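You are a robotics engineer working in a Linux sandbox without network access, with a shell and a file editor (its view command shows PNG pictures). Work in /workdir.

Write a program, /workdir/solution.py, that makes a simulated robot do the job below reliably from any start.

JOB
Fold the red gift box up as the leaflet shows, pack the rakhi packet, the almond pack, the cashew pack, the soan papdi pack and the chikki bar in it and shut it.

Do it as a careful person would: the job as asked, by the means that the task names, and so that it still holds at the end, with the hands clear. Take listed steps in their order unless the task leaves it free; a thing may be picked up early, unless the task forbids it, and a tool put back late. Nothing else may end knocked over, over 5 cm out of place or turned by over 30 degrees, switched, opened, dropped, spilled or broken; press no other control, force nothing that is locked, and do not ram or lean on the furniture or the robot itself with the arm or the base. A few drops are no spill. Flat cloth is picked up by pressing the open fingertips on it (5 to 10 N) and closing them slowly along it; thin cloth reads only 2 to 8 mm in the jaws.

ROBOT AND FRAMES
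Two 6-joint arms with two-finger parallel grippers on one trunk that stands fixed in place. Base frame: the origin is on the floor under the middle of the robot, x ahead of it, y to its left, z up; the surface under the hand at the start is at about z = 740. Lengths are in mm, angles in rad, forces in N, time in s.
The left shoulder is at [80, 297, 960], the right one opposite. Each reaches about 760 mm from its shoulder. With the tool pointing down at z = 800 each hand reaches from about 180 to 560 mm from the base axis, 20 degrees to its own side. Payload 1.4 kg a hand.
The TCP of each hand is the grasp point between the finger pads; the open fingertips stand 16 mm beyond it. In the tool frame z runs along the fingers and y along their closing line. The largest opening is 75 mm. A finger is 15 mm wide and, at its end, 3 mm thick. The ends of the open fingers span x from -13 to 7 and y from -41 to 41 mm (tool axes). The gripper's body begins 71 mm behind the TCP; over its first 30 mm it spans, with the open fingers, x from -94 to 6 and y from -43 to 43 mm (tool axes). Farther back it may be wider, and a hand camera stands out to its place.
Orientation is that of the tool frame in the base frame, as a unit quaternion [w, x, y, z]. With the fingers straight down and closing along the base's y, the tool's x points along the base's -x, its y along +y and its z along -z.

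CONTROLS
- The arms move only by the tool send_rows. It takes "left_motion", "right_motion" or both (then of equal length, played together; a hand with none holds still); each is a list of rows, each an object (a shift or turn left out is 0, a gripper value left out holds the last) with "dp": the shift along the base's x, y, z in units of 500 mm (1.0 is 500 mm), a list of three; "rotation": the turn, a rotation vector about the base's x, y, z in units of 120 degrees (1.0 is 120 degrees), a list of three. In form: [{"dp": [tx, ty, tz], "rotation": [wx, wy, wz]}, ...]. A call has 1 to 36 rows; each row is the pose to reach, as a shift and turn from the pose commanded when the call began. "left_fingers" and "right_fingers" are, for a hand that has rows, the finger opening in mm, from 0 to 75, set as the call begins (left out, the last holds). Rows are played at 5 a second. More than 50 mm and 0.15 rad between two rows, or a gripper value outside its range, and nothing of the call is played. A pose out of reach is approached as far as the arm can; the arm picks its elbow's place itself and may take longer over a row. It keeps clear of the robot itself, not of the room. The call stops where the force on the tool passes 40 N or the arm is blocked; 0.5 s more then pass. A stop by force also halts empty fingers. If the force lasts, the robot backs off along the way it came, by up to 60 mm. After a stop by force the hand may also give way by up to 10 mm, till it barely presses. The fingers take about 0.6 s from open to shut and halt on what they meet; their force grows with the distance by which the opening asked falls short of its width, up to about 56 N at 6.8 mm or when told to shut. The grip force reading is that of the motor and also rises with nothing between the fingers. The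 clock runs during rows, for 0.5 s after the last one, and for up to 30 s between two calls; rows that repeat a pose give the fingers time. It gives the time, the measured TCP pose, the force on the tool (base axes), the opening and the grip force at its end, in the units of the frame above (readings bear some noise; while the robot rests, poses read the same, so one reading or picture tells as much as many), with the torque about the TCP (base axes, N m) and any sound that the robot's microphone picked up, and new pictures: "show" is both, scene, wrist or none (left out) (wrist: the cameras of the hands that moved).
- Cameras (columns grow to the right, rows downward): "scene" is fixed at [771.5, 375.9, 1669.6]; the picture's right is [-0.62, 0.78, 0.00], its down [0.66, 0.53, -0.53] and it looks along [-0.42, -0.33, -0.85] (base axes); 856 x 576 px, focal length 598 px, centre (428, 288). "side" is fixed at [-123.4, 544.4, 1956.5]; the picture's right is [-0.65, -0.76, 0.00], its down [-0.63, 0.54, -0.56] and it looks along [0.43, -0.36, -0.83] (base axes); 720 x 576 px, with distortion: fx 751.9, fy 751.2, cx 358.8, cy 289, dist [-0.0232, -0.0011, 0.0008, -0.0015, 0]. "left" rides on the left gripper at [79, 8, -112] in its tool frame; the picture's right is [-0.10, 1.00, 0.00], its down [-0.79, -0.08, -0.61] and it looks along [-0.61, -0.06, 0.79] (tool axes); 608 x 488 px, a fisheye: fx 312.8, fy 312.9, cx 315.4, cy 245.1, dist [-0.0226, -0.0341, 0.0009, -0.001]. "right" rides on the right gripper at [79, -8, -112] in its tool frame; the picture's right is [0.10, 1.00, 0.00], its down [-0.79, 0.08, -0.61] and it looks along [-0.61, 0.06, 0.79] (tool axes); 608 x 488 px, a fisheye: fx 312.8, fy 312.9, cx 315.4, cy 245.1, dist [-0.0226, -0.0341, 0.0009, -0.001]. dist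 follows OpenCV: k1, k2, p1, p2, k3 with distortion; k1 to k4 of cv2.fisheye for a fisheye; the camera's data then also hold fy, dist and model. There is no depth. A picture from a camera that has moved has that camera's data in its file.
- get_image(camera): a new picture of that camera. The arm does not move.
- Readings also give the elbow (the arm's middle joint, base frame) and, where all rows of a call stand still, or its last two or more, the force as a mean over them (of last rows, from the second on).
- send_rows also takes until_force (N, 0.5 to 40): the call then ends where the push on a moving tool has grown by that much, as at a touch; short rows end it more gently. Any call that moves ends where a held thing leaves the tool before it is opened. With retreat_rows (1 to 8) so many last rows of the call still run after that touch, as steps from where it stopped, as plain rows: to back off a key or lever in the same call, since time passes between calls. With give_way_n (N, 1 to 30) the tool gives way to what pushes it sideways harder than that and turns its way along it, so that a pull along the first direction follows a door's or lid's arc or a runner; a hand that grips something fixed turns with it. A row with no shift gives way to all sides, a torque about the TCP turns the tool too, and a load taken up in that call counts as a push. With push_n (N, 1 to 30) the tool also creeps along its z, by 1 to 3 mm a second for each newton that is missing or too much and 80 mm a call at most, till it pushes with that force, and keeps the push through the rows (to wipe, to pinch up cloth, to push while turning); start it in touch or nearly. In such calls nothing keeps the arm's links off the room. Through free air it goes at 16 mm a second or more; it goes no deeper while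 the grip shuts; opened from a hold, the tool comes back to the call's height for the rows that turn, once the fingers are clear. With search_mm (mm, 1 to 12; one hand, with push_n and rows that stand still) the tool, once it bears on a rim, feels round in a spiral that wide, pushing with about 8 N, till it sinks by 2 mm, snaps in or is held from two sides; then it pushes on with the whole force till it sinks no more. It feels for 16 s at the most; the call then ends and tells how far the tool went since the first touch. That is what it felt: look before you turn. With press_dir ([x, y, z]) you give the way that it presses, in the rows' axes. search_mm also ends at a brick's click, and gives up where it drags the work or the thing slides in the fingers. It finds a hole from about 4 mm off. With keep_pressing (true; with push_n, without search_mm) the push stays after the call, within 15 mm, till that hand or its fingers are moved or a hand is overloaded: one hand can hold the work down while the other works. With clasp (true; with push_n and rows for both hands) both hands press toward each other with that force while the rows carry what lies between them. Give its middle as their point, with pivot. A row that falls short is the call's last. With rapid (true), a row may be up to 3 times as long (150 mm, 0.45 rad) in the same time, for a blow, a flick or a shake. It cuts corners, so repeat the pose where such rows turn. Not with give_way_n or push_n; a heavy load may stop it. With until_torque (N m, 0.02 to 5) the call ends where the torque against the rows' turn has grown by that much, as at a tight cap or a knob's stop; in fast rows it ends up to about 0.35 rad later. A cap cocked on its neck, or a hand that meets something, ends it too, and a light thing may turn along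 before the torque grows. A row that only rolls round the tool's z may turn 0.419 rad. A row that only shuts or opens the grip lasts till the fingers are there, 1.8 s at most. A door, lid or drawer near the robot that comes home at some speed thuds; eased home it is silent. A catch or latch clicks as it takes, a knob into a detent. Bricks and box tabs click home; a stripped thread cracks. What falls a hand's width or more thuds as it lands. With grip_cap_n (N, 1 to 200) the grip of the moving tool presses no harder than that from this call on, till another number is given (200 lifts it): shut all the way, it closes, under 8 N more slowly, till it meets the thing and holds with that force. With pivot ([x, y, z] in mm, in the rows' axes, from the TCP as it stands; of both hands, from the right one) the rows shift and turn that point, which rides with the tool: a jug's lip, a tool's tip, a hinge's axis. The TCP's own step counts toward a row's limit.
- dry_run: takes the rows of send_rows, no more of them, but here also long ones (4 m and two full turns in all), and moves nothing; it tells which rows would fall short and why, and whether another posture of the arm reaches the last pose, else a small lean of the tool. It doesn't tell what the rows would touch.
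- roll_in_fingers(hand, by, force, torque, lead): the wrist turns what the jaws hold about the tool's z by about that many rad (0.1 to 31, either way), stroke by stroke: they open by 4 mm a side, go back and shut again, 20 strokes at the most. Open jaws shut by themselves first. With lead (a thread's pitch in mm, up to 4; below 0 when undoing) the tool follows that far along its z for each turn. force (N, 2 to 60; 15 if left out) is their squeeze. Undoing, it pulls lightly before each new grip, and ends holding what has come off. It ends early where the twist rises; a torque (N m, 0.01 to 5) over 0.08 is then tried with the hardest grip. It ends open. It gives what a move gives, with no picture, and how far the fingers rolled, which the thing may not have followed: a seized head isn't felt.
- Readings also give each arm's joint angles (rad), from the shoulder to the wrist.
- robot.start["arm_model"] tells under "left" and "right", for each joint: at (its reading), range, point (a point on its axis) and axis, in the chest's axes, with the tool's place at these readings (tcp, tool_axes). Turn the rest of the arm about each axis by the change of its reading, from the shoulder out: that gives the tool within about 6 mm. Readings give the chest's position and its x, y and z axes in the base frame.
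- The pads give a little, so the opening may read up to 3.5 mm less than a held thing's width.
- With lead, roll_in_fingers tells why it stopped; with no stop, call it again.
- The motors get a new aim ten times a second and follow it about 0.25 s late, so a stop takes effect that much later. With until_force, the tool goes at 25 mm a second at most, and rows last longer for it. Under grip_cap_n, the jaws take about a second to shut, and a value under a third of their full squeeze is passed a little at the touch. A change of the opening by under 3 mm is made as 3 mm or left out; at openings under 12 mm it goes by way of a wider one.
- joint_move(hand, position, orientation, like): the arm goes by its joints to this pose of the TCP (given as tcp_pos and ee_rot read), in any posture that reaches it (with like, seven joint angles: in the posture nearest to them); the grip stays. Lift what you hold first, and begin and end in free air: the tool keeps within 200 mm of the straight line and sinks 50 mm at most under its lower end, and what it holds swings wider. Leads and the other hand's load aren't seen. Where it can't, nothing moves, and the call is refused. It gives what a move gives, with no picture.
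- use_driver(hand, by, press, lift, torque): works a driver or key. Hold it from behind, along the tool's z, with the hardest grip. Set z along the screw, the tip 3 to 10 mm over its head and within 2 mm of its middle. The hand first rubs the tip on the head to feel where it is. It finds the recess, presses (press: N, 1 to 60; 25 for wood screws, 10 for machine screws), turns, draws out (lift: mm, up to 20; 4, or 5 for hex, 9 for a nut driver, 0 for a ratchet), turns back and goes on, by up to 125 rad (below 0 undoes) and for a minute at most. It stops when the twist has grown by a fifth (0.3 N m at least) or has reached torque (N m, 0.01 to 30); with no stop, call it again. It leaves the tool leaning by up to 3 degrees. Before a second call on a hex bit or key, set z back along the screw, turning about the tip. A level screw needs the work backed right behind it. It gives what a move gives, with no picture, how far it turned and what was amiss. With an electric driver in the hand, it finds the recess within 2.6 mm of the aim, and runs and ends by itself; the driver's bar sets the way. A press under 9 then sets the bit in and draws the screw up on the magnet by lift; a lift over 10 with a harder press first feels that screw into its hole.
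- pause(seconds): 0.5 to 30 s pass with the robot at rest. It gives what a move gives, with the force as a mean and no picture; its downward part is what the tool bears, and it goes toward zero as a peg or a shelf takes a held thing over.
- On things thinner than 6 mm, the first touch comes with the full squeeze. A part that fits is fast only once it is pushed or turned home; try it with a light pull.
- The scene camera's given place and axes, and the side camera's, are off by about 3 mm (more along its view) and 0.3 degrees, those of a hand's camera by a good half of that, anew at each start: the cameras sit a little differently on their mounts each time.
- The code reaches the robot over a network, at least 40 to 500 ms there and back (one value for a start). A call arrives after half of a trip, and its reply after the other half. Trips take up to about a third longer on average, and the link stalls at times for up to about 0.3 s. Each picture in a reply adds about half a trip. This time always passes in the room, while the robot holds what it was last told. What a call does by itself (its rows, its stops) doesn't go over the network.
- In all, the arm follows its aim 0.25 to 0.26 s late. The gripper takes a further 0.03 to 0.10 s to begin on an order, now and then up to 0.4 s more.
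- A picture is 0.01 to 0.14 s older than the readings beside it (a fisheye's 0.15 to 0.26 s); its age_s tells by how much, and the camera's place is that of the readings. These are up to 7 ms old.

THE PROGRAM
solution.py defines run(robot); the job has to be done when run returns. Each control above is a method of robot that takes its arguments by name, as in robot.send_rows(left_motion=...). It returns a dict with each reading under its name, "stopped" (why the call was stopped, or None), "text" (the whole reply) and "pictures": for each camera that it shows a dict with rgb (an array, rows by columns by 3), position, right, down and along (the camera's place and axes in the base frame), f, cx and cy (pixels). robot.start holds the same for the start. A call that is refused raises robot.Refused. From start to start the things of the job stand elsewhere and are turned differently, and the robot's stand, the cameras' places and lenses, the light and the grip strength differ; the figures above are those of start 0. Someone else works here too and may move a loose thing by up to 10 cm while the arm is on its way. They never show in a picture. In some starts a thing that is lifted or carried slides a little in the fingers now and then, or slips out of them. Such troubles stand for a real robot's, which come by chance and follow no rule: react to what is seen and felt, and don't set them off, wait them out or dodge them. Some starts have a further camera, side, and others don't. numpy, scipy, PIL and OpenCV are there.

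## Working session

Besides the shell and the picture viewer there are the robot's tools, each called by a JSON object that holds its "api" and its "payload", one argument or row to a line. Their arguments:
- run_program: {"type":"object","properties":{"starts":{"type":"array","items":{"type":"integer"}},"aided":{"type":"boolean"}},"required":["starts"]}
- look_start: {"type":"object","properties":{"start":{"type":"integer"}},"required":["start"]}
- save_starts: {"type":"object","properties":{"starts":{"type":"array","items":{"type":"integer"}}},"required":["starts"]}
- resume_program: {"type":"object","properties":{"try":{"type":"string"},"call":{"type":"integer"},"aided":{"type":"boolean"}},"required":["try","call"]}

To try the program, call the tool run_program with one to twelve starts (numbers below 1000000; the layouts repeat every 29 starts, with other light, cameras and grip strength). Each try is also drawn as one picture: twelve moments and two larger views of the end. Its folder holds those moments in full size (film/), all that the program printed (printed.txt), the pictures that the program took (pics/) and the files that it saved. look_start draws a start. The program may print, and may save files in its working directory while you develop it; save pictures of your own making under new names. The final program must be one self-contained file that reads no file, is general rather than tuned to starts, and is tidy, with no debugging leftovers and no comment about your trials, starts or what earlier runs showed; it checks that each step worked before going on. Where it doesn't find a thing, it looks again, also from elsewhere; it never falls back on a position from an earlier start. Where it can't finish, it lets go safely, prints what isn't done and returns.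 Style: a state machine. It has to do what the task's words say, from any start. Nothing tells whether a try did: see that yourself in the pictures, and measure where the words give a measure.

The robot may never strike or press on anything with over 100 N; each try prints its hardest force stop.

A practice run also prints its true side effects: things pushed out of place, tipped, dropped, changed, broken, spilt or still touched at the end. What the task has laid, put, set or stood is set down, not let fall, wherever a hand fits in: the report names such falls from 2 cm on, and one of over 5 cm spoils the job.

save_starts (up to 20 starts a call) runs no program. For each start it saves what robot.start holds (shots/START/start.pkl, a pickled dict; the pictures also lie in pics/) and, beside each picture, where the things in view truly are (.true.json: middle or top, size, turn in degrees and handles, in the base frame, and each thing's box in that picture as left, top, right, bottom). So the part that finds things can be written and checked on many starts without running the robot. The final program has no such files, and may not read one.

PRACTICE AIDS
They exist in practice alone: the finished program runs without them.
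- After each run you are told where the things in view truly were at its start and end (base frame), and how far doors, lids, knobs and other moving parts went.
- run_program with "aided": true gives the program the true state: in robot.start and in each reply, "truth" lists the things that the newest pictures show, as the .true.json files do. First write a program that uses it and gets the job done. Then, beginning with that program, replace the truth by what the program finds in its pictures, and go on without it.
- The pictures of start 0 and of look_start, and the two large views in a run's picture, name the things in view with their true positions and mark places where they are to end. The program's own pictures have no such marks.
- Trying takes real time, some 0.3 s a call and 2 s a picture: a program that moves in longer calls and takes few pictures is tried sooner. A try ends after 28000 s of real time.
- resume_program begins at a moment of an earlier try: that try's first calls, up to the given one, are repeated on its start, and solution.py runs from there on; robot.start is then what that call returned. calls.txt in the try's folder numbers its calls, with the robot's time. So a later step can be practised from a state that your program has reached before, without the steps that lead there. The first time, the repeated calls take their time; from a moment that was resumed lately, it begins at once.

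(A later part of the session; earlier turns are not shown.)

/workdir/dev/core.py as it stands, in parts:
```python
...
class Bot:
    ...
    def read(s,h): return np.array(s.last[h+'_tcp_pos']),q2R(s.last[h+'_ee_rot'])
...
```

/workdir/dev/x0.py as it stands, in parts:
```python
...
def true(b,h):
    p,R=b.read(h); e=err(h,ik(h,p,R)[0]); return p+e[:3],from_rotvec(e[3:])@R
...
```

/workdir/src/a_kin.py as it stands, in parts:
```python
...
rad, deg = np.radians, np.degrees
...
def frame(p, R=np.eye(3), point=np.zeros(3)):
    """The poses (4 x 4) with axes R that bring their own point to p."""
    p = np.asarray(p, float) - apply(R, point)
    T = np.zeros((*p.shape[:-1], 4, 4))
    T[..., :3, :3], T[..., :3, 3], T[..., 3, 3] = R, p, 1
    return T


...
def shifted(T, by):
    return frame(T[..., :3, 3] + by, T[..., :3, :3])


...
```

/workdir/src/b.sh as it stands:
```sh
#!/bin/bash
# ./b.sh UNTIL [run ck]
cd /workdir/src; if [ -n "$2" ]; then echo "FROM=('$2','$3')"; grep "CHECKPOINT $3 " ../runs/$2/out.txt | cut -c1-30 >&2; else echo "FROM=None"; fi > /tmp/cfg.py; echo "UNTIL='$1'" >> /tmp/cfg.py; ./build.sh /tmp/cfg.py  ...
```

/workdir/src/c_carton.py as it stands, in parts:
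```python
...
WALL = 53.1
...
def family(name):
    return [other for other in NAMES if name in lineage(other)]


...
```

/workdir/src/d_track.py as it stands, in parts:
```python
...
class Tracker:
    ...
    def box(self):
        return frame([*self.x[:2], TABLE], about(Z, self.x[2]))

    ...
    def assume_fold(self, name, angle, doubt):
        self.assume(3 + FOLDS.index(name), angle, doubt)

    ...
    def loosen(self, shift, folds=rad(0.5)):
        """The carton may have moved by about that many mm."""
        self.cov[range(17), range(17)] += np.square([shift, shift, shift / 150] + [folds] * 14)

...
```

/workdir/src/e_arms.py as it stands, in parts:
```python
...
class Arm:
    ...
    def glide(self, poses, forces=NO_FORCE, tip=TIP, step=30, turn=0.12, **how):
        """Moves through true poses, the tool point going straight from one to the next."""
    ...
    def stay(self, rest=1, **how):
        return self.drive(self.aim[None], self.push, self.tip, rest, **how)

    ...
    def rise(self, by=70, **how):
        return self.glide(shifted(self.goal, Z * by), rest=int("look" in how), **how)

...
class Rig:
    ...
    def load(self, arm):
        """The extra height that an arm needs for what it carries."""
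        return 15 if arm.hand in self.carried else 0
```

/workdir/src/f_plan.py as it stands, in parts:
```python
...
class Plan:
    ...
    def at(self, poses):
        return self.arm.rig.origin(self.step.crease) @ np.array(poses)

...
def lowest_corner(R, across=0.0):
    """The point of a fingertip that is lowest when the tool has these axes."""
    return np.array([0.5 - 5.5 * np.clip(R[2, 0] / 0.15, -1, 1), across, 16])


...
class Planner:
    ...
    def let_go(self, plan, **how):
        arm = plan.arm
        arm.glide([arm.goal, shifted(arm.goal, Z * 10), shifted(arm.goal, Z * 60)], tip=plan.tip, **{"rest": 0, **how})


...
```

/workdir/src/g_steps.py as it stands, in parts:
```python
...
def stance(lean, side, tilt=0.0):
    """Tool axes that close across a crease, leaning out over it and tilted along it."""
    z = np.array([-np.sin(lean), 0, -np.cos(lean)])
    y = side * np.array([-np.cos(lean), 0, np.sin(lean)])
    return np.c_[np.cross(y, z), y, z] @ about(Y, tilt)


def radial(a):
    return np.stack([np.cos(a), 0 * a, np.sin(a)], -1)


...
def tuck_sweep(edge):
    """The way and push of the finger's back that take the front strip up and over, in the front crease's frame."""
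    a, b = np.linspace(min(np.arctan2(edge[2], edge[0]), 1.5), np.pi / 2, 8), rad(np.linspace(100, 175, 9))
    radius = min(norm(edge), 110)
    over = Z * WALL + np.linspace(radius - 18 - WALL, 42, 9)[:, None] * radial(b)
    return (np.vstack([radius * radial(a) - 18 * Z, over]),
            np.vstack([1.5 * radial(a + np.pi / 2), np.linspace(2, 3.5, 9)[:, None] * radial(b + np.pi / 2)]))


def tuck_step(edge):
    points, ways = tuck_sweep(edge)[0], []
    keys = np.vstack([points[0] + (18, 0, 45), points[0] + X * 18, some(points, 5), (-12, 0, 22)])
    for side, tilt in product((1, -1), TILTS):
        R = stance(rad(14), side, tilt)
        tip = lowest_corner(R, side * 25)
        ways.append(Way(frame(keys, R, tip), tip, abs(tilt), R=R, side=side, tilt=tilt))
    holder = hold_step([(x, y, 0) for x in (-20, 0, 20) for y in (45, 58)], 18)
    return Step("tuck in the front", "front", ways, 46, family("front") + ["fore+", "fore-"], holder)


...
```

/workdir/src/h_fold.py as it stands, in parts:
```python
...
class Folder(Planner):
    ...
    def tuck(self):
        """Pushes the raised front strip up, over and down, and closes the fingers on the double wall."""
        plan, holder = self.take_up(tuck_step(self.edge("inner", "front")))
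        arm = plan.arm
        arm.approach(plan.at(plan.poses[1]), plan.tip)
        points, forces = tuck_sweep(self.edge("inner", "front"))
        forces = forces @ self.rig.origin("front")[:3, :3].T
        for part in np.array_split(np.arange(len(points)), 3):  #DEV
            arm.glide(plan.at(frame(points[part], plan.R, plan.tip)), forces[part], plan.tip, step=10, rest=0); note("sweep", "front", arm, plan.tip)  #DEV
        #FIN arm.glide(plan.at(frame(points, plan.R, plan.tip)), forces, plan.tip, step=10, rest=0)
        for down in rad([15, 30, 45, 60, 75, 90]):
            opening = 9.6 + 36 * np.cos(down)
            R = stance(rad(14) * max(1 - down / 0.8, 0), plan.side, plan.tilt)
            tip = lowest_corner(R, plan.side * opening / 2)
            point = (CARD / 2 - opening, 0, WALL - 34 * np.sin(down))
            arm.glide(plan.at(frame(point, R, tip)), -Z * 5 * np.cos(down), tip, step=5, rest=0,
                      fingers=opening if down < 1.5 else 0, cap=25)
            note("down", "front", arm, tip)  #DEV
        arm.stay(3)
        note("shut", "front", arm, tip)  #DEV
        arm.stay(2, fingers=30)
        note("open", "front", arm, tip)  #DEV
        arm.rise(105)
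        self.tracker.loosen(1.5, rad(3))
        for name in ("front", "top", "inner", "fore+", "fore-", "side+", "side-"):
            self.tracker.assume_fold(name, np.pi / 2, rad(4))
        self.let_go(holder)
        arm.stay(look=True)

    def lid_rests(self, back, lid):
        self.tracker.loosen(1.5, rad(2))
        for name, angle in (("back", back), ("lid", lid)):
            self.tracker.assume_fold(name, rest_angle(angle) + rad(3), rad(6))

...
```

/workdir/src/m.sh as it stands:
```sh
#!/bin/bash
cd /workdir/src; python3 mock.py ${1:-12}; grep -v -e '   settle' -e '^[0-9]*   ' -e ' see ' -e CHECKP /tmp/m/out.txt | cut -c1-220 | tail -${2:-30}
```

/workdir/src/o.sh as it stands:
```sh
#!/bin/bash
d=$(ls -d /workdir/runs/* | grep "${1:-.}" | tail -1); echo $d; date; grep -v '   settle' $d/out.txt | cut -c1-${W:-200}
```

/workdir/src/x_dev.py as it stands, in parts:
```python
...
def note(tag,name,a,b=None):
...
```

```bash
/workdir/src/o.sh
```

```text
/workdir/runs/028_start12
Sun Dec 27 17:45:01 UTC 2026
112 t=251 FOLD THE EAR AFT+  right score 0.77 at [119. 120.  29.] z [0.08, 0.49, -0.87] x [-0.2, 0.9, 0.5] | left score 1.57 at [  41. -109.   19.] z [-0.08, -0.19, -0.98] x [-0.4, -0.9, 0.2] gap 51
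116 see right 0.8 145 [ 0.9 -1.4] 0.4 
118   down [117.9 112.7  14.7] aim [116.7 112.1  15.2] w 74.9 g 0.2 F [ 0. -0.  2.] side+=80 aft+=-39 [394.0, 34.0] -172.0
119   sweep [ 31.  107.4  16.3] aim [ 30.9 108.3  15.2] w 74.9 g 0.1 F [3. 0. 2.] side+=82 aft+=54 [394.0, 34.0] -172.0
120   sweep [54.7 33.1 13.4] aim [51.4 33.3 15.2] w 74.9 g 0.1 F [-2.  2. -1.] side+=80 aft+=167 [394.0, 34.0] -172.0
123 see right 0.79 133 [ 1.4 -1.9] 0.3 
123 CHECKPOINT aft+ top=2 inner=7 side+=80 fore+=90 aft+=85 side-=69 fore-=86 aft-=89 | truth top=3 inner=7 side+=80 fore+=90 aft+=86 fore-=85 aft-=90
123 t=274 PINCH THE SIDE-  left score 1.57 at [-101.    3.   30.] z [0.05, -0.2, -0.98] x [-0.1, 1.0, -0.2] 
126   pinch [-2.8 -0.9  9.7] aim [-0.2 -0.  12. ] w 2.6 g 14.2 F [-0.  0.  0.] side-=90 fore-=85 aft-=90 [390.0, 33.0] -172.0
128 see left 0.98 98 [ 3.6 -0.8] 0.1 
128 CHECKPOINT upside- top=2 inner=7 side+=80 fore+=90 aft+=85 side-=89 fore-=86 aft-=89 | truth side+=80 aft+=86 side-=87 fore-=85 aft-=90
128 t=289 PINCH THE SIDE+  left score 1.85 at [101.   0.  29.] z [-0.02, -0.0, -1.0] x [-0.1, 1.0, 0.0] 
132   pinch [ 0.4 -1.7 10.1] aim [-0.2  0.  12. ] w 2.6 g 13.6 F [ 1. -1.  1.] side+=90 fore+=90 aft+=86 [393.0, 34.0] -172.0
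134 see left 0.81 154 [-0.3 -2.1] 0.1 
134 CHECKPOINT upside+ top=2 inner=7 side+=89 fore+=90 aft+=85 side-=86 fore-=86 aft-=90 | truth top=3 side+=89 fore+=90 aft+=86 fore-=85 aft-=90
134 t=303 FOLD THE FRONT  left score 1.81 at [ -18. -174.   22.] z [0.02, -0.17, -0.98] x [-1.0, -0.1, 0.0] | right score 1.03 at [36. 52. 20.] z [0.19, 0.46, -0.87] x [-0.3, -0.8, -0.5] gap 39
138 see left 0.87 113 [-0.5 -1.7] 0.2 
141   hook [112.6 -18.9  -1.9] aim [109.6 -18.   -1.3] w 74.9 g 0.2 F [5. 4. 5.] top=3 inner=7 side+=88 fore+=90 fore-=85 [393.0, 34.0] -172.0
142   sweep [ 77.8 -20.6  60.8] aim [ 77.5 -18.   63. ] w 74.9 g 0.1 F [ 4.  2. -2.] front=25 top=13 inner=19 side+=88 fore+=90 fore-=85 [393.0, 34.0] -172.0
143   sweep [ 10.6 -21.   98.4] aim [  9.8 -18.   94.9] w 74.9 g 0.1 F [3. 3. 2.] front=68 top=12 inner=19 side+=88 fore+=90 fore-=87 [393.0, 34.0] -172.0
146 see left 0.93 175 [-0.  -1.7] 0.3 top=2/5
146 CHECKPOINT front front=34 top=5 inner=9 side+=89 fore+=89 aft+=85 side-=85 fore-=85 aft-=90 | truth front=32 top=5 inner=10 side+=88 fore+=90 aft+=86 fore-=86 aft-=90
146 t=328 TUCK IN THE FRONT  left score 1.96 at [  -0. -217.   63.] z [0.04, -0.24, -0.97] x [-1.0, -0.1, 0.0] | right score 1.29 at [-2. 59. 20.] z [0.25, -0.05, -0.97] x [-0.9, 0.2, -0.3] gap 56
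150 see left 0.87 75 [-0.  -1.4] 0.3 front=34/32
153   sweep [25.3 -2.7 92.6] aim [28.2 -0.  88.3] w 45.9 g 0.1 F [3. 2. 1.] front=64 top=9 inner=15 side+=88 side-=86 fore-=86 [393.0, 34.0] -172.0
154   sweep [-28.7  -2.3  89.1] aim [-24.7  -0.   84.6] w 45.9 g 0.1 F [4. 2. 3.] front=90 top=16 inner=23 side+=88 fore+=90 fore-=91 [393.0, 34.0] -172.0
155   sweep [-45.4  -2.2  61.7] aim [-41.9  -0.   56.8] w 46.2 g 0.7 F [ 1. -0.  5.] front=90 top=55 inner=27 side+=88 fore+=90 fore-=94 [393.0, 34.0] -172.0
156   down [-43.1  -2.   43.9] aim [-43.   -0.   44.3] w 46.2 g 0.4 F [-1. -2.  4.] front=90 top=78 inner=27 side+=89 fore+=90 fore-=95 [393.0, 34.0] -172.0
157   down [-40.1  -2.   36. ] aim [-39.4  -0.   36.1] w 42.2 g 0.3 F [1. 1. 3.] front=90 top=91 inner=26 side+=89 fore+=91 fore-=93 [393.0, 34.0] -172.0
158   down [-34.6  -1.6  32.5] aim [-33.7   0.   29.1] w 35.3 g 2.4 F [4. 2. 7.] front=89 top=97 inner=29 side+=90 fore+=90 fore-=90 [393.0, 34.0] -172.0
159   down [-26.9  -2.7  31.5] aim [-26.2  -0.   23.7] w 28.1 g 7.6 F [0. 1. 7.] front=89 top=97 inner=39 side+=90 fore+=90 fore-=90 [393.0, 34.0] -172.0
160   down [-19.2  -2.9  31.7] aim [-17.5  -0.   20.3] w 20.1 g 8.5 F [-1. -2.  6.] front=89 top=97 inner=54 side+=90 fore+=90 fore-=90 [393.0, 34.0] -172.0
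161   down [-11.9  -3.5  31.3] aim [-8.2 -0.  19.1] w 16.2 g 20.5 F [-0.  0.  5.] front=89 top=96 inner=63 side+=90 fore+=90 fore-=90 [393.0, 34.0] -172.0
162   shut [-12.4  -3.2  31.4] aim [-8.2 -0.  19.1] w 16.2 g 23.2 F [ 1. -1.  4.] front=89 top=96 inner=64 side+=90 fore+=90 fore-=90 [393.0, 34.0] -172.0
163   open [-16.4  -4.6  31.3] aim [-8.2 -0.  19.1] w 30.4 g 0.4 F [-2. -1.  2.] front=88 top=90 inner=49 side+=90 fore+=90 fore-=90 [393.0, 34.0] -172.0
166 see left 0.79 77 [ 0.7 -2.1] 0.1 front=94/50 top=90/55 inner=90/33
166 TROUBLE dev guard inner=33.2
```

```bash
cd /workdir/src; python3 - <<'E'
s=open('h_fold.py').read()
a=s.index('        for down in rad([15, 30'); b=s.index('        arm.rise(105)')
s=s[:a]+'''
        def move(point, lean, opening, push, **how):
            R = stance(lean, plan.side, plan.tilt)
            tip = lowest_corner(R, plan.side * opening / 2)
            arm.glide(plan.at(frame(point, R, tip)), push * Z, tip, step=5, turn=0.06, **{"rest": 0, **how})
            note("down", "front", arm, tip)  #DEV

        for down in rad([15, 32, 49, 64]):
            point = np.array([-7, 0, 52.5]) + 45 * radial(np.pi + down)
            move(point, rad(14) * max(1 - down / 0.8, 0), 3 - point[0], -4 * np.cos(down), fingers=3 - point[0], cap=25)
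        move((-20, 0, 13), -rad(8), 26, 0, fingers=0, cap=50)
        move((-12, 0, 13), -rad(16), 24, 0)
        move((-8, 0, 13), -rad(16), 20, 0, rest=2)
        move((-8, 0, 11), -rad(6), 12, -4)
        move((-8, 0, 9), rad(4), 9, -10, rest=2)
        move((-18, 0, 12), 0, 30, 0, fingers=30, rest=2)
'''+s[b:]
open('h_fold.py','w').write(s)
s=open('g_steps.py').read()
s=s.replace("np.linspace(radius - 18 - WALL, 42, 9)","np.linspace(radius - 18 - WALL, 50, 9)").replace("tip = lowest_corner(R, side * 25)","tip = lowest_corner(R, side * 29)").replace('ways, 46, family("front")','ways, 58, family("front")').replace("(-12, 0, 22)])","(-30, 0, 13)])")
open('g_steps.py','w').write(s)
E
./b.sh shut 028_start12 front; ./m.sh 12 | head -3
```

```text
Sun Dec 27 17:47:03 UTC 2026
cpu 3.144879102706909
146 t=328 TUCK IN THE FRONT  left score 1.96 at [  -0. -221.   62.] z [0.04, -0.24, -0.97] x [-1.0, -0.1, 0.0] | right score 1.29 at [-2. 59. 20.] z [0.25, -0.05, -0.97] x [-0.9, 0.2, -0.3] gap 46
167 t=362 SLIDE THE CARTON  left score 1.90 at [101.   0.  29.] z [0.0, 0.0, -1.0] x [-0.1, 1.0, 0.0] 146 CHECKPOINT front front=34 
```

{"api": "resume_program", "payload": {
  "try": "028_start12",
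  "call": 146,
  "aided": true
}}

```text
start 12: the program ran to its end; ended at 366 s after 21 calls; force stops 0; side effects: none; picture: runs/029_start12/film.png
truly, at the start (base frame, mm): red gift box middle [408.0, 62.0, 742.0], turned -170.0 degrees; rakhi packet middle [321.0, 450.0, 748.0], turned -17.0 degrees; red gift box inside top [408.0, 61.0, 743.0], turned -170.0 degrees; almond pack middle [437.0, 437.0, 750.0], turned -163.0 degrees; cashew pack middle [535.0, 453.0, 750.0], turned -93.0 degrees; soan papdi pack middle [339.0, 312.0, 750.0], turned -61.0 degrees; chikki bar middle [442.0, -360.0, 748.0], turned -114.0 degrees; red gift box inner wall middle [377.0, 232.0, 742.0], turned to 0.0 degrees (shut 90.0, open 0.0); red gift box right lid wing middle [333.0, -180.0, 742.0], turned to 0.0 degrees (shut 90.0, open 0.0); red gift box lid flap middle [466.0, -257.0, 742.0], turned to -0.0 degrees (shut 90.0, open 0.0); red gift box wall top middle [382.0, 203.0, 742.0], turned to -0.0 degrees (shut 90.0, open 0.0); red gift box front wall middle [387.0, 174.0, 742.0], turned to -0.0 degrees (shut 90.0, open 0.0); red gift box right front ear middle [262.0, 150.0, 742.0], turned to -0.0 degrees (shut 90.0, open 0.0); red gift box lid middle [448.0, -155.0, 741.0], turned to 0.1 degrees (shut 90.0, open 0.0); red gift box left front ear middle [513.0, 196.0, 742.0], turned to -0.0 degrees (shut 90.0, open 0.0); red gift box right back ear middle [302.0, -72.0, 742.0], turned to -0.0 degrees (shut 90.0, open 0.0)
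truly, at the end (base frame, mm): red gift box middle [393.0, 38.0, 742.0], turned -171.0 degrees; rakhi packet middle [321.0, 450.0, 748.0], turned -17.0 degrees; red gift box inside top [394.0, 37.0, 743.0], turned -171.0 degrees; almond pack middle [437.0, 437.0, 750.0], turned -163.0 degrees; cashew pack middle [535.0, 453.0, 750.0], turned -93.0 degrees; soan papdi pack middle [339.0, 312.0, 750.0], turned -61.0 degrees; chikki bar middle [443.0, -367.0, 748.0], turned -114.0 degrees; red gift box inner wall middle [379.0, 130.0, 798.0], turned to 54.9 degrees (shut 90.0, open 0.0); red gift box wall top middle [375.0, 155.0, 787.0], turned to 54.9 degrees (shut 90.0, open 0.0); red gift box left back ear middle [480.0, -33.0, 770.0], turned to 89.1 degrees (shut 90.0, open 0.0); red gift box left side middle [495.0, 55.0, 768.0], turned to 86.6 degrees (shut 90.0, open 0.0); red gift box front wall middle [377.0, 140.0, 763.0], turned to 51.9 degrees (shut 90.0, open 0.0); red gift box left front ear middle [453.0, 134.0, 770.0], turned to 85.7 degrees (shut 90.0, open 0.0); red gift box right front ear middle [308.0, 109.0, 769.0], turned to 89.0 degrees (shut 90.0, open 0.0); red gift box back wall middle [411.0, -74.0, 741.0], turned to -0.0 degrees (shut 90.0, open 0.0); red gift box right back ear middle [335.0, -58.0, 769.0], turned to 85.1 degrees (shut 90.0, open 0.0)
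truly, parts that move: red gift box inner wall turns from 90 (shut) to 0 (open) degrees: 0 at the start, 0 to 104.5 on the way, 54.9 at the end; red gift box right lid wing turns from 90 (shut) to 0 (open) degrees: 0 at the start, 0 to 0.2 on the way, 0.2 at the end; red gift box lid flap turns from 90 (shut) to 0 (open) degrees: -0 at the start, -0 to -0 on the way, 0 at the end; red gift box wall top turns from 90 (shut) to 0 (open) degrees: -0 at the start, -0 to 98.2 on the way, 54.9 at the end; red gift box front wall turns from 90 (shut) to 0 (open) degrees: -0 at the start, -0 to 90.5 on the way, 51.9 at the end; red gift box right front ear turns from 90 (shut) to 0 (open) degrees: -0 at the start, -0 to 90.6 on the way, 89 at the end; red gift box lid turns from 90 (shut) to 0 (open) degrees: 0.1 at the start, 0 to 1.4 on the way, 0 at the end; red gift box left front ear turns from 90 (shut) to 0 (open) degrees: -0 at the start, -0 to 94.4 on the way, 85.7 at the end
dev guard inner=54.9
```

```bash
/workdir/src/o.sh
```

```text
/workdir/runs/029_start12
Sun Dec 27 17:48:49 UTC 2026
146 t=328 TUCK IN THE FRONT  left score 1.96 at [  -0. -221.   62.] z [0.04, -0.24, -0.97] x [-1.0, -0.1, 0.0] | right score 1.29 at [-2. 59. 20.] z [0.25, -0.05, -0.97] x [-0.9, 0.2, -0.3] gap 46
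150 see left 0.89 64 [-0.3 -1.7] 0.3 
152   sweep [25.7 -2.3 91.9] aim [27.1 -0.  88.6] w 57.8 g 0.1 F [3. 1. 0.] front=65 top=9 inner=15 side+=88 side-=86 fore-=86 [393.0, 34.0] -172.0
153   sweep [-25.2  -2.2  88.6] aim [-26.6  -0.   87. ] w 57.8 g 0.1 F [7. 4. 3.] front=90 top=16 inner=22 side+=88 fore+=90 fore-=91 [393.0, 34.0] -172.0
154   sweep [-44.4  -1.5  56.6] aim [-49.8  -0.   57.5] w 57.8 g 0.1 F [ 1. -1.  5.] front=90 top=62 inner=26 side+=88 fore+=91 fore-=94 [393.0, 34.0] -172.0
155   down [-43.5  -1.3  39.5] aim [-50.5  -0.   40.8] w 53.8 g 0.0 F [3. 1. 3.] front=90 top=87 inner=24 side+=89 fore+=90 fore-=94 [393.0, 34.0] -172.0
156   down [-43.5  -1.4  30.4] aim [-45.2  -0.   28.6] w 49.8 g 0.2 F [3. 2. 4.] front=90 top=97 inner=24 side+=90 fore+=90 fore-=93 [393.0, 34.0] -172.0
157   down [-39.3  -1.4  26.3] aim [-36.5   0.   18.5] w 38.9 g 0.7 F [2. 1. 5.] front=90 top=98 inner=31 side+=90 fore+=90 fore-=92 [393.0, 34.0] -172.0
158 HEARD stopped in row 2 (left hand): the held thing left the tool; the commanded pose is now the measured one
158 STOP left stopped in row 2 (left hand): the held thing left the tool; the commanded pose is now the measured one
158   down [-29.5  -1.8  24.6] aim [-29.5  -1.8  24.6] w 30.0 g 2.8 F [-0. -0.  0.] front=90 top=98 inner=45 side+=90 fore+=90 fore-=91 [393.0, 34.0] -172.0
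159 REACH ['left hand out of reach, approached as far as the arm can: row 2 (row 2: the arm would meet the other arm; short by 4.0 mm and 0.052 rad)']
159   down [-27.2  -0.9  24.2] aim [-20.   0.  13.] w 19.5 g 45.5 F [4. 1. 3.] front=90 top=96 inner=62 side+=90 fore+=90 fore-=90 [393.0, 30.0] -172.0
160 REACH ['left hand out of reach, approached as far as the arm can: row 2 (row 2: the arm would meet the other arm; short by 3.0 mm and 0.087 rad)']
160   down [-26.2  -1.1  24.2] aim [-12.   0.  13.] w 19.5 g 44.7 F [5. 1. 4.] front=90 top=95 inner=63 side+=90 fore+=90 fore-=90 [393.0, 30.0] -172.0
161   down [-23.5  -1.9  25.2] aim [-8.  0. 13.] w 19.1 g 43.6 F [1. 1. 2.] front=90 top=94 inner=65 side+=90 fore+=90 fore-=90 [393.0, 30.0] -172.0
162   down [-20.   -3.2  24.8] aim [-8.  0. 11.] w 13.2 g 57.7 F [-0. -0.  8.] front=89 top=76 inner=94 side+=89 fore+=90 fore-=90 [395.0, 26.0] -172.0
163   down [-13.6  -3.3  24.6] aim [-8. -0.  9.] w 12.2 g 58.2 F [-3. -2. 17.] front=89 top=70 inner=104 side+=89 fore+=90 fore-=90 [396.0, 29.0] -171.0
164   down [-28.7  -3.6  25.3] aim [-18.   0.  12.] w 29.7 g 1.3 F [ 2.  2. -0.] front=87 top=71 inner=78 side+=89 fore+=89 fore-=89 [396.0, 35.0] -171.0
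167 see left 0.89 119 [ 1.4 -4.5] -0.1 front=91/52 top=90/55 inner=90/55 fore-=90/86
167 TROUBLE dev guard inner=54.9
```

```bash
cd /workdir/src; python3 - <<'E'
s=open('h_fold.py').read()
a=s.index('        for down in rad([15, 32'); b=s.index('    def lid_rests')
s=s[:a]+'''        opening = plan.opening
        for down in rad([18, 34, 47, 58, 66]):
            point = np.array([-7, 0, 52.5]) + 48 * radial(np.pi + down)
            move(point, rad(14) * max(1 - down / 0.8, 0), 3 - point[0], -4, fingers=opening, cap=25)
            opening = 3 - point[0]
        arm.stay(3, fingers=0, cap=30)
        note("nip", "front", arm, plan.tip * (1, arm.opening / plan.opening, 1))  #DEV
        self.let_go(holder)
        holder.arm.glide(shifted(holder.arm.goal, self.tracker.box[:3, 1] * 70 + Z * 20), rest=0)
        for lean in rad([-7, -14, -20]):
            move((1 - arm.opening, 0, 10), lean, arm.opening, -6, fingers=0, rest=1)
            if arm.opening < 10.8:
                break
        move((-8, 0, 10), -rad(3), 9.6, -6, rest=1)
        move((-8, 0, 8), 0, 9.6, -8, fingers=0, cap=8, rest=3)
        move((-8, 0, 6), 0, 9.6, -12, rest=2)
        move((-18, 0, 12), 0, 30, 0, fingers=30, rest=2)
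        self.tracker.loosen(4, rad(3))
        for name in ("front", "top", "inner", "fore+", "fore-", "side+", "side-"):
            self.tracker.assume_fold(name, np.pi / 2, rad(4))
        arm.rise(105, look=True)

'''+s[b:]
open('h_fold.py','w').write(s)
s=open('g_steps.py').read()
s=s.replace("np.linspace(radius - 18 - WALL, 50, 9)","np.linspace(radius - 13 - WALL, 54, 9)").replace("radial(a) - 18 * Z","radial(a) - 13 * Z").replace("side * 29)","side * 30)").replace('ways, 58, family("front")','ways, 60, family("front")')
open('g_steps.py','w').write(s)
E
./b.sh shut 028_start12 front; ./m.sh 12 | head -3
```

```text
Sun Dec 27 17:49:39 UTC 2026
cpu 3.1147232055664062
146 t=328 TUCK IN THE FRONT  left score 1.96 at [  -0. -222.   67.] z [0.04, -0.24, -0.97] x [-1.0, -0.1, 0.0] | right score 1.29 at [-2. 59. 20.] z [0.25, -0.05, -0.97] x [-0.9, 0.2, -0.3] gap 42
168 t=364 SLIDE THE CARTON  left score 1.90 at [101.   0.  29.] z [0.0, 0.0, -1.0] x [-0.1, 1.0, 0.0] 146 CHECKPOINT front front=34 
```

{"api": "resume_program", "payload": {
  "try": "028_start12",
  "call": 146,
  "aided": true
}}

```text
start 12: the program ran to its end; ended at 578 s after 114 calls; force stops 1, the hardest at 41 N; side effects: gift back is still touched; gift right back ear is still touched; picture: runs/030_start12/film.png
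truly, at the start (base frame, mm): red gift box middle [408.0, 62.0, 742.0], turned -170.0 degrees; rakhi packet middle [321.0, 450.0, 748.0], turned -17.0 degrees; red gift box inside top [408.0, 61.0, 743.0], turned -170.0 degrees; almond pack middle [437.0, 437.0, 750.0], turned -163.0 degrees; cashew pack middle [535.0, 453.0, 750.0], turned -93.0 degrees; soan papdi pack middle [339.0, 312.0, 750.0], turned -61.0 degrees; chikki bar middle [442.0, -360.0, 748.0], turned -114.0 degrees; red gift box inner wall middle [377.0, 232.0, 742.0], turned to 0.0 degrees (shut 90.0, open 0.0); red gift box right lid wing middle [333.0, -180.0, 742.0], turned to 0.0 degrees (shut 90.0, open 0.0); red gift box lid flap middle [466.0, -257.0, 742.0], turned to -0.0 degrees (shut 90.0, open 0.0); red gift box wall top middle [382.0, 203.0, 742.0], turned to -0.0 degrees (shut 90.0, open 0.0); red gift box front wall middle [387.0, 174.0, 742.0], turned to -0.0 degrees (shut 90.0, open 0.0); red gift box right front ear middle [262.0, 150.0, 742.0], turned to -0.0 degrees (shut 90.0, open 0.0); red gift box lid middle [448.0, -155.0, 741.0], turned to 0.1 degrees (shut 90.0, open 0.0); red gift box left front ear middle [513.0, 196.0, 742.0], turned to -0.0 degrees (shut 90.0, open 0.0); red gift box right back ear middle [302.0, -72.0, 742.0], turned to -0.0 degrees (shut 90.0, open 0.0)
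truly, at the end (base frame, mm): red gift box middle [456.0, 136.0, 741.0], turned 175.0 degrees; rakhi packet middle [321.0, 450.0, 748.0], turned -17.0 degrees; red gift box inside top [456.0, 134.0, 743.0], turned 175.0 degrees; almond pack middle [437.0, 437.0, 750.0], turned -163.0 degrees; cashew pack middle [535.0, 453.0, 750.0], turned -93.0 degrees; soan papdi pack middle [339.0, 312.0, 750.0], turned -61.0 degrees; chikki bar middle [443.0, -372.0, 748.0], turned -115.0 degrees; red gift box back wall middle [446.0, 23.0, 741.0], turned to -0.0 degrees (shut 90.0, open 0.0); red gift box lid flap middle [429.0, -172.0, 763.0], turned to 73.1 degrees (shut 90.0, open 0.0); red gift box right back ear middle [377.0, 65.0, 767.0], turned to 100.3 degrees (shut 90.0, open 0.0); red gift box lid middle [437.0, -85.0, 741.0], turned to 0.0 degrees (shut 90.0, open 0.0); red gift box left back ear middle [521.0, 46.0, 769.0], turned to 88.9 degrees (shut 90.0, open 0.0); red gift box right lid wing middle [341.0, -80.0, 762.0], turned to 94.8 degrees (shut 90.0, open 0.0); red gift box right side middle [355.0, 145.0, 768.0], turned to 91.4 degrees (shut 90.0, open 0.0); red gift box left lid wing middle [531.0, -96.0, 762.0], turned to 95.2 degrees (shut 90.0, open 0.0); red gift box left side middle [558.0, 127.0, 768.0], turned to 88.7 degrees (shut 90.0, open 0.0)
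truly, parts that move: red gift box inner wall turns from 90 (shut) to 0 (open) degrees: 0 at the start, 0 to 109.7 on the way, 99.4 at the end; red gift box right lid wing turns from 90 (shut) to 0 (open) degrees: 0 at the start, 0 to 172 on the way, 94.8 at the end; red gift box lid flap turns from 90 (shut) to 0 (open) degrees: -0 at the start, -0 to 134.7 on the way, 73.1 at the end; red gift box wall top turns from 90 (shut) to 0 (open) degrees: -0 at the start, -0 to 98.2 on the way, 79.7 at the end; red gift box front wall turns from 90 (shut) to 0 (open) degrees: -0 at the start, -0 to 90.5 on the way, 89.6 at the end; red gift box right front ear turns from 90 (shut) to 0 (open) degrees: -0 at the start, -0 to 90.5 on the way, 89.6 at the end; red gift box lid turns from 90 (shut) to 0 (open) degrees: 0.1 at the start, -0.1 to 0.4 on the way, 0 at the end; red gift box left front ear turns from 90 (shut) to 0 (open) degrees: -0 at the start, -0 to 94.3 on the way, 89.6 at the end
the left arm was stopped on its way
```

```bash
/workdir/src/o.sh
```

```text
/workdir/runs/030_start12
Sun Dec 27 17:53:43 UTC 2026
146 t=328 TUCK IN THE FRONT  left score 1.96 at [  -0. -222.   67.] z [0.04, -0.24, -0.97] x [-1.0, -0.1, 0.0] | right score 1.29 at [-2. 59. 20.] z [0.25, -0.05, -0.97] x [-0.9, 0.2, -0.3] gap 42
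150 see left 0.85 71 [-0.3 -1.7] 0.3 
152   sweep [26.3 -1.4 96.4] aim [27.  -0.  93.6] w 60.1 g 0.1 F [3. 1. 0.] front=65 top=9 inner=15 side+=88 side-=86 fore-=86 [393.0, 34.0] -172.0
153   sweep [-28.3  -1.2  92.2] aim [-29.5  -0.   90.6] w 60.1 g 0.1 F [6. 4. 3.] front=90 top=16 inner=22 side+=88 fore+=90 fore-=91 [393.0, 34.0] -172.0
154   sweep [-48.8  -0.7  57.1] aim [-53.8  -0.   57.8] w 60.1 g 0.1 F [ 1. -1.  4.] front=90 top=61 inner=26 side+=88 fore+=90 fore-=94 [393.0, 34.0] -172.0
155   down [-45.4  -0.5  36.1] aim [-52.7  -0.   37.7] w 60.1 g 0.0 F [3. 1. 3.] front=90 top=88 inner=26 side+=89 fore+=90 fore-=94 [393.0, 34.0] -172.0
156   down [-44.6  -0.6  26.3] aim [-46.8  -0.   25.7] w 56.1 g 0.2 F [3. 2. 4.] front=90 top=97 inner=26 side+=90 fore+=90 fore-=93 [393.0, 34.0] -172.0
157   down [-43.3  -0.7  20.6] aim [-39.7   0.   17.4] w 48.8 g 0.1 F [1. 1. 4.] front=90 top=98 inner=30 side+=90 fore+=90 fore-=92 [393.0, 34.0] -172.0
158   down [-36.8  -1.9  15.2] aim [-32.4   0.   11.8] w 41.6 g 0.7 F [-1.  1.  5.] front=90 top=98 inner=39 side+=90 fore+=90 fore-=91 [393.0, 34.0] -172.0
159   down [-30.3  -1.8  11.8] aim [-26.5   0.    8.6] w 34.3 g 1.4 F [-1.  0.  6.] front=90 top=98 inner=49 side+=90 fore+=90 fore-=90 [393.0, 34.0] -172.0
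160   nip [-21.3  -0.4  10.8] aim [-22.5   0.    8.6] w 21.4 g 26.4 F [3. 2. 6.] front=89 top=89 inner=74 side+=89 fore+=90 fore-=90 [393.0, 34.0] -172.0
163   down [-25.7  -0.9  11.3] aim [-17.8   0.   10. ] w 8.9 g 57.8 F [3. 2. 6.] front=90 top=72 inner=108 side+=89 fore+=90 fore-=90 [396.0, 21.0] -172.0
164   down [-17.7  -1.7  11.2] aim [-8.  0. 10.] w 8.2 g 57.6 F [-3. -3.  4.] front=90 top=70 inner=110 side+=88 fore+=90 fore-=90 [395.0, 23.0] -171.0
165   down [-17.   -1.8  10.3] aim [-8. -0.  8.] w 9.2 g 10.6 F [-3.  0.  7.] front=90 top=74 inner=106 side+=88 fore+=90 fore-=90 [395.0, 24.0] -171.0
166   down [-16.9  -1.4   8.5] aim [-8. -0.  6.] w 9.2 g 10.3 F [-3.  1. 13.] front=90 top=80 inner=101 side+=89 fore+=90 fore-=90 [395.0, 24.0] -171.0
167   down [-20.1  -2.3  14.1] aim [-18.   0.  12.] w 30.4 g 0.1 F [-1. -1. -1.] front=90 top=80 inner=100 fore+=90 side-=89 fore-=90 [394.0, 26.0] -171.0
168 see left 0.97 74 [ 1. -1.] -0.2 top=90/80 inner=90/100
168 CHECKPOINT tuck front=89 top=80 inner=100 side+=90 fore+=90 aft+=85 side-=89 fore-=90 aft-=90 | truth front=90 top=80 inner=100 fore+=90 aft+=85 fore-=90 aft-=89
168 t=368 SLIDE THE CARTON  left score 1.86 at [102.   0.  29.] z [0.0, 0.0, -1.0] x [-0.2, 1.0, 0.0] 
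171 see left 0.71 141 [ 0.6 -1.3] -0.4 
175   pinch [ 0.3  0.7 12.7] aim [ 0.  0. 12.] w 2.3 g 31.9 F [ 0. -2. -0.] side+=89 fore+=90 aft+=85 [393.0, 26.0] -171.0
177   dragged [ 84.9 -77.8  14. ] aim [ 85.2 -79.5  13.4] w 2.3 g 31.5 F [ 1. -0. -0.] front=90 top=80 inner=100 side+=89 fore+=90 aft+=85 fore-=90 aft-=89 [399.0, 89.0] -180.0
178 predicted [401.  89.] 179.9758900382298
179 see left 0.78 142 [1.1 0.8] 0.1 
179 CHECKPOINT home2 front=90 top=80 inner=100 side+=91 fore+=90 aft+=85 side-=89 fore-=90 aft-=90 | truth front=90 top=80 inner=100 side+=89 fore+=90 aft+=85 fore-=90 aft-=89
179 t=389 PRY UP THE WING-  right score 1.04 at [-117.  258.   17.] z [-0.05, 0.0, -1.0] x [0.0, -1.0, -0.0] 
181 see right 0.92 152 [0.9 0.4] 0.1 
184   land [ 49.7 -21.9  -6.9] aim [ 51.  -22.   -1.4] w 63.7 g 0.1 F [-0.  2. 10.]  [399.0, 89.0] -180.0
187   nip [ 45.8 -21.3 -10.4] aim [ 45.3 -21.5  -1.2] w 50.2 g 8.5 F [-1.  0. 24.]  [399.0, 89.0] -179.0
188   lean 15 [ -8.7 -21.   -7.8] aim [ -4.7 -21.5   1.4] w 49.5 g 14.2 F [ 3.  2. 22.] wing-=15 [399.0, 89.0] -179.0
189   lean 29 [-11.7 -21.9  -8.3] aim [ -4.7 -21.6   1.4] w 48.5 g 8.3 F [ 3.  2. 22.] wing-=29 [399.0, 89.0] -179.0
190 STOP right stopped in row 7 (right hand): the arm was blocked (hand on something outside); the commanded pose is now the measured one
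192 see right 0.95 152 [ 2.  -2.5] 0.1 
192 t=418 FOLD THE WING-  right score 1.52 at [-118.  258.   22.] z [-0.17, -0.0, -0.98] x [-0.0, 1.0, -0.0] | left score 0.89 at [ 36. 166.  20.] z [-0.13, -0.22, -0.97] x [0.5, 0.8, -0.3] gap 14
194 resync right [-12.6  -0.4 -15.1]
198 see right 0.99 82 [ 1.8 -2.2] 0.2 
200   hook [ 38.4 -24.4  -4.8] aim [ 42.8 -22.   -1.2] w 74.9 g 0.8 F [6. 0. 2.] wing-=13 [399.0, 89.0] -180.0
201   sweep [  0.8 -24.4  31.6] aim [  0.2 -22.   32.5] w 74.9 g 0.2 F [ 6. -1. -0.] wing-=84 [399.0, 89.0] -180.0
202   sweep [-38.6 -27.3   0.7] aim [-32.  -22.    6.1] w 74.9 g 0.2 F [ 1. -1.  9.] wing-=172 [399.0, 89.0] -180.0
203   more [-38.9 -27.5  -0.6] aim [-32.  -22.    3.1] w 74.9 g 0.0 F [ 3.  0. 15.] wing-=172 [399.0, 89.0] -180.0
206 see right 0.63 81 [ 1.4 -2.7] 0.2 
206 CHECKPOINT wing- front=90 top=80 inner=100 side+=89 fore+=90 aft+=85 side-=89 fore-=90 aft-=90 wing-=97 | truth side+=89 aft+=85 side-=89 aft-=89 wing-=96
206 t=450 PRY UP THE WING+  right score 1.41 at [117. 257.  18.] z [0.05, -0.01, -1.0] x [0.0, -1.0, 0.0] 
209 see right 0.94 150 [ 0.5 -2.7] 0.4 
212   land [54.1 21.9 -5.3] aim [51.  22.  -1.4] w 64.0 g 0.0 F [-1. -1.  8.]  [399.0, 89.0] -180.0
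215   nip [51.  22.1 -7.1] aim [46.6 21.4 -1.2] w 52.1 g 14.2 F [-1.  0. 22.]  [398.0, 89.0] -180.0
216   lean 15 [-3.8 21.3 -4.7] aim [-4.3 21.4  1.4] w 51.5 g 10.3 F [ 3. -0. 23.] wing+=15 [398.0, 89.0] -180.0
217   lean 29 [-5.4 21.  -4.9] aim [-4.3 21.4  1.4] w 50.2 g 11.6 F [ 2. -1. 25.] wing+=30 [398.0, 89.0] -180.0
218   lean 44 [-2.5 21.1 -6.9] aim [-4.3 21.4  1.4] w 42.6 g 7.5 F [-2. -1. 24.] wing+=40 [399.0, 89.0] -180.0
220 see right 0.98 167 [ 1.4 -2.1] 0.3 
220 t=486 FOLD THE WING+  right score 1.30 at [116. 262.  24.] z [0.15, 0.5, -0.85] x [-0.1, 0.9, 0.5] | left score 0.73 at [ -7. 166.  20.] z [0.24, -0.09, -0.97] x [-0.9, 0.3, -0.3] gap 40
224 see right 0.93 94 [ 0.6 -2.1] 0.4 
227   hook [39.6 26.4 -2. ] aim [41.3 22.  -0.4] w 74.9 g 2.2 F [3. 1. 2.] wing+=17 [399.0, 89.0] -179.0
228   sweep [ 3.6 25.5 29.8] aim [ 0.5 22.  32.5] w 74.9 g 2.1 F [6. 1. 1.] wing+=82 [399.0, 89.0] -179.0
229   sweep [-29.8  25.    1.4] aim [-31.9  22.    6.1] w 74.6 g 0.1 F [ 3.  2. 10.] wing+=172 [399.0, 89.0] -179.0
230   more [-29.8  26.5   0.2] aim [-31.9  22.    3.1] w 74.6 g 0.0 F [ 2.  1. 18.] wing+=172 [399.0, 89.0] -179.0
233 see right 0.91 104 [ 0.3 -1.4] -0.5 
233 CHECKPOINT wing+ front=90 top=80 inner=100 side+=89 fore+=90 aft+=85 wing+=95 side-=89 fore-=90 aft-=90 wing-=94 | truth side+=89 aft+=85 wing+=95 side-=89 aft-=89 wing-=95
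233 t=519 PRY UP THE FLAP  right score 1.48 at [ 49. 323.  18.] z [-0.0, 0.05, -1.0] x [-1.0, -0.0, 0.0] 
236 see right 0.88 155 [-0.3 -1.2] -0.4 
239   land [ 54.  -50.1  -5.1] aim [ 50.9 -50.   -1.4] w 63.4 g 0.1 F [-1.  1.  9.]  [399.0, 89.0] -179.0
242   nip [ 48.6 -50.2  -6.7] aim [ 46.3 -50.7  -1.2] w 51.8 g 14.4 F [-1.  2. 22.]  [398.0, 87.0] -179.0
243   lean 15 [ -4.6 -51.   -4.1] aim [ -4.5 -50.7   1.4] w 51.2 g 10.9 F [ 0.  0. 22.] flap=15 [398.0, 87.0] -179.0
244   lean 29 [ -5.8 -51.3  -4.3] aim [ -4.5 -50.7   1.4] w 49.5 g 10.0 F [ 0. -1. 24.] flap=29 [398.0, 87.0] -179.0
245   lean 44 [ -3.7 -51.5  -6.3] aim [ -4.5 -50.7   1.4] w 41.9 g 5.9 F [ 2. -2. 22.] flap=38 [399.0, 89.0] -180.0
247 see right 0.91 131 [ 2.5 -3.4] 0.2 
247 t=552 FOLD THE FLAP  right score 1.97 at [ -0. 322.  22.] z [-0.0, 0.17, -0.98] x [-1.0, -0.0, 0.0] | left score 1.00 at [ -2. 114.  20.] z [0.24, 0.09, -0.97] x [-0.9, -0.3, -0.3] gap 26
251 see right 0.95 107 [ 2.6 -3.3] 0.2 
253   hook [43.  -4.1 -3.3] aim [41.5  0.  -1.2] w 74.9 g 0.7 F [ 5. -0.  4.] flap=15 [399.0, 89.0] -180.0
254   sweep [-4.2 -4.4 32.3] aim [ 0.9  0.  32.4] w 74.9 g 1.2 F [ 5. -3.  1.] flap=90 [399.0, 89.0] -180.0
255 REACH ['right hand out of reach, approached as far as the arm can: row 5 (row 5: the arm would meet the other arm; short by 6.0 mm and 0.017 rad)']
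255   sweep [-18.8  -4.6  28.5] aim [-31.9   0.    6.1] w 74.9 g 0.9 F [ 4. -1.  2.] flap=116 [399.0, 89.0] -180.0
256   more [-27.2  -4.6  21.8] aim [-31.9   0.    3.1] w 74.9 g 0.8 F [ 2. -0.  5.] flap=135 [399.0, 89.0] -180.0
257 REACH ['right hand out of reach, approached as far as the arm can: row 2 (row 2: the arm would meet the other arm; short by 6.0 mm and 0.0 rad)']
258 REACH ['left hand out of reach, approached as far as the arm can: row 1 (row 1: the arm would meet the other arm; short by 36.0 mm and 0.105 rad)']
259 see right 0.86 51 [ 1.1 -2.2] 0.4 flap=97/129
259 REACH ['right hand out of reach, approached as far as the arm can: row 1 (row 1: the arm would meet the other arm; short by 20.0 mm and 0.0 rad)']
259 CHECKPOINT flap front=90 top=80 inner=100 flap=129 side+=89 fore+=90 aft+=85 wing+=95 side-=88 fore-=90 aft-=90 wing-=94 | truth flap=129 side+=89 aft+=85 wing+=95 side-=89 aft-=89 wing-=95
259 t=573 FOLD THE BACK WALL UP  right score 1.17 at [ 94. 252.  40.] z [-0.08, 0.41, -0.91] x [-0.0, -0.9, -0.4] | left score 0.54 at [-30. -43.  20.] z [-0.08, -0.49, -0.87] x [0.1, 0.9, -0.5] gap 2
260 STOP left stopped in row 15 (left hand): the force on the tool passed its limit at 41 N (the readings are from after the stop); the commanded pose is now the measured one
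260 TROUBLE the left arm was stopped on its way
```

```bash
cd /workdir/src; python3 - <<'E'
import json,glob,numpy as np
for n in range(29):
    T={}
    for f in glob.glob(f'/workdir/shots/{n}/pics/*.true.json'):
        for t in json.load(open(f))['things']: T[t['name']]=t
    b=T['red gift box']
    print(f"{n:2d} box {b['centre'][0]:.0f},{b['centre'][1]:.0f},{b['yaw']%360:.0f} |",' | '.join((f"{T[k]['centre'][0]:4.0f},{T[k]['centre'][1]:4.0f},{T[k]['centre'][2]-740:2.0f},{T[k]['yaw']%180:3.0f}" if k in T else '?') for k in('rakhi packet','almond pack','cashew pack','soan papdi pack','chikki bar')))
print({k:v for k,v in T['almond pack'].items()})
E
```

```text
 0 box 366,102,195 |  285, 304,11,147 |  398, 281,13, 14 |  406, 387,10,130 |  608, 286,10,145 |  496,-363, 8,111
 1 box 479,5,179 |  337, 292, 8, 88 |  432, 383,10,160 |  711, 218,10, 21 |  525, 281,10,  2 |  322,-445, 8,179
 2 box 480,141,149 |  525, 489, 8,156 |  557, 329,13,178 |  378, 386,10, 43 |  689, 343,10,165 |  562,-331, 8, 40
 3 box 471,51,192 |  327, 381, 8, 61 |  468, 396,10, 22 |  441, 301,10, 25 |  593, 425,10, 56 |  511,-354, 8,160
 4 box 511,121,194 |  768, 241, 8, 76 |  418, 408,10,159 |  494, 289,13,169 |  623, 465,10, 46 |  558,-393, 8, 41
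 5 box 414,66,195 |  273, 323, 8, 95 |  575, 325,10, 75 |  341, 450,10, 96 |  472, 391,10,163 |  453,-343, 8,175
 6 box 408,64,173 |  563, 271, 8, 84 |  342, 358,10,127 |  659, 236,10,166 |  455, 421,10,147 |  420,-424, 8, 99
 7 box 449,114,196 |  364, 400, 8, 22 |  496, 412,10,179 |  372, 296,13, 81 |  513, 321,12,172 |  339,-257, 8,132
 8 box 331,-85,201 |  543,  63, 8, 50 |  413, 304,10,106 |  303, 227,10,174 |  412, 195,10,126 |  468,-501, 8, 75
 9 box 505,154,185 |  477, 357,11,137 |  462, 487,10, 60 |  766, 411,10, 24 |  655, 414,10, 35 |  678,-257, 8,119
10 box 482,2,169 |  415, 275, 8, 93 |  443, 381,10,161 |  498, 270,10,142 |  628, 300,10, 85 |  649,-441, 8, 69
11 box 498,4,142 |  706, 250, 8, 27 |  370, 219,10,121 |  473, 288,10, 35 |  461, 400,10, 14 |  580,-465, 8, 11
12 box 408,62,190 |  321, 450, 8,163 |  437, 437,10, 17 |  535, 453,10, 87 |  339, 312,10,119 |  442,-360, 8, 66
13 box 525,55,149 |  400, 338, 8, 75 |  651, 414,10, 43 |  538, 356,10,179 |  699, 310,10,164 |  586,-294, 8,106
14 box 339,-27,181 |  287, 364, 8,163 |  334, 242,10, 94 |  478, 216,10, 12 |  581, 120,10,133 |  481,-363, 8, 55
15 box 422,10,143 |  431, 448, 8, 13 |  316, 271,10, 15 |  550, 387,10, 90 |  558, 271,10,162 |  394,-396, 8, 37
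16 box 359,44,175 |  380, 415, 8, 93 |  274, 304,10, 33 |  496, 343,10,149 |  593, 172,10,175 |  275,-394, 8, 21
17 box 428,186,200 |  499, 490, 8, 34 |  330, 349,13,174 |  604, 381,10,168 |  320, 506,10,138 |  504,-246, 8, 13
18 box 460,-51,191 |  398, 199, 8,  1 |  379, 289,10, 37 |  535, 354,10,107 |  624, 193,10, 24 |  324,-489, 8,  7
19 box 517,60,160 |  730, 375, 8, 24 |  374, 275,10, 54 |  547, 347,10, 30 |  751, 206,10,  4 |  399,-331, 8, 23
20 box 445,-209,20 |  378, 416, 8,150 |  406, 214,10,129 |  561, 291,10,151 |  531, 171,10,162 |  344,-427, 8,124
21 box 347,-49,173 |  373, 384, 8, 27 |  588, 258,10, 69 |  270, 233,10,106 |  461, 223,10, 30 |  455,-449, 8, 18
22 box 378,106,195 |  441, 490, 8, 19 |  252, 369,10, 47 |  385, 390,10, 97 |  562, 386,10, 56 |  537,-324, 8, 92
23 box 495,80,180 |  351, 308, 8,115 |  399, 468,10, 46 |  568, 379,10,121 |  674, 282,10, 59 |  410,-372, 8, 13
24 box 433,74,158 |  306, 361, 8, 16 |  264, 252,10,179 |  446, 347,10,102 |  566, 356,10,108 |  476,-314, 8, 71
25 box 495,-93,166 |  459, 185, 8,  9 |  574, 237,10,119 |  666, 167,10, 79 |  329, 216,10,152 |  425,-522, 8,150
26 box 345,7,191 |  527, 368, 8,164 |  264, 294,10,148 |  305, 451,10,177 |  548, 259,10,156 |  422,-420, 8, 15
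27 box 435,98,187 |  480, 473, 8, 30 |  461, 369,10,174 |  319, 450,10,122 |  635, 433,10, 66 |  432,-311, 8,176
28 box 363,148,176 |  281, 432, 8,142 |  634, 272,10,137 |  533, 406,10, 97 |  452, 291,13,103 |  373,-384, 8, 42
{'name': 'almond pack', 'centre': [634.0, 272.0, 750.0], 'size': [70.0, 50.0, 20.0], 'yaw': 137.0, 'tilt': 0, 'foot_top_z': [740.0, 760.0], 'box': [324, 286, 369, 326]}
```

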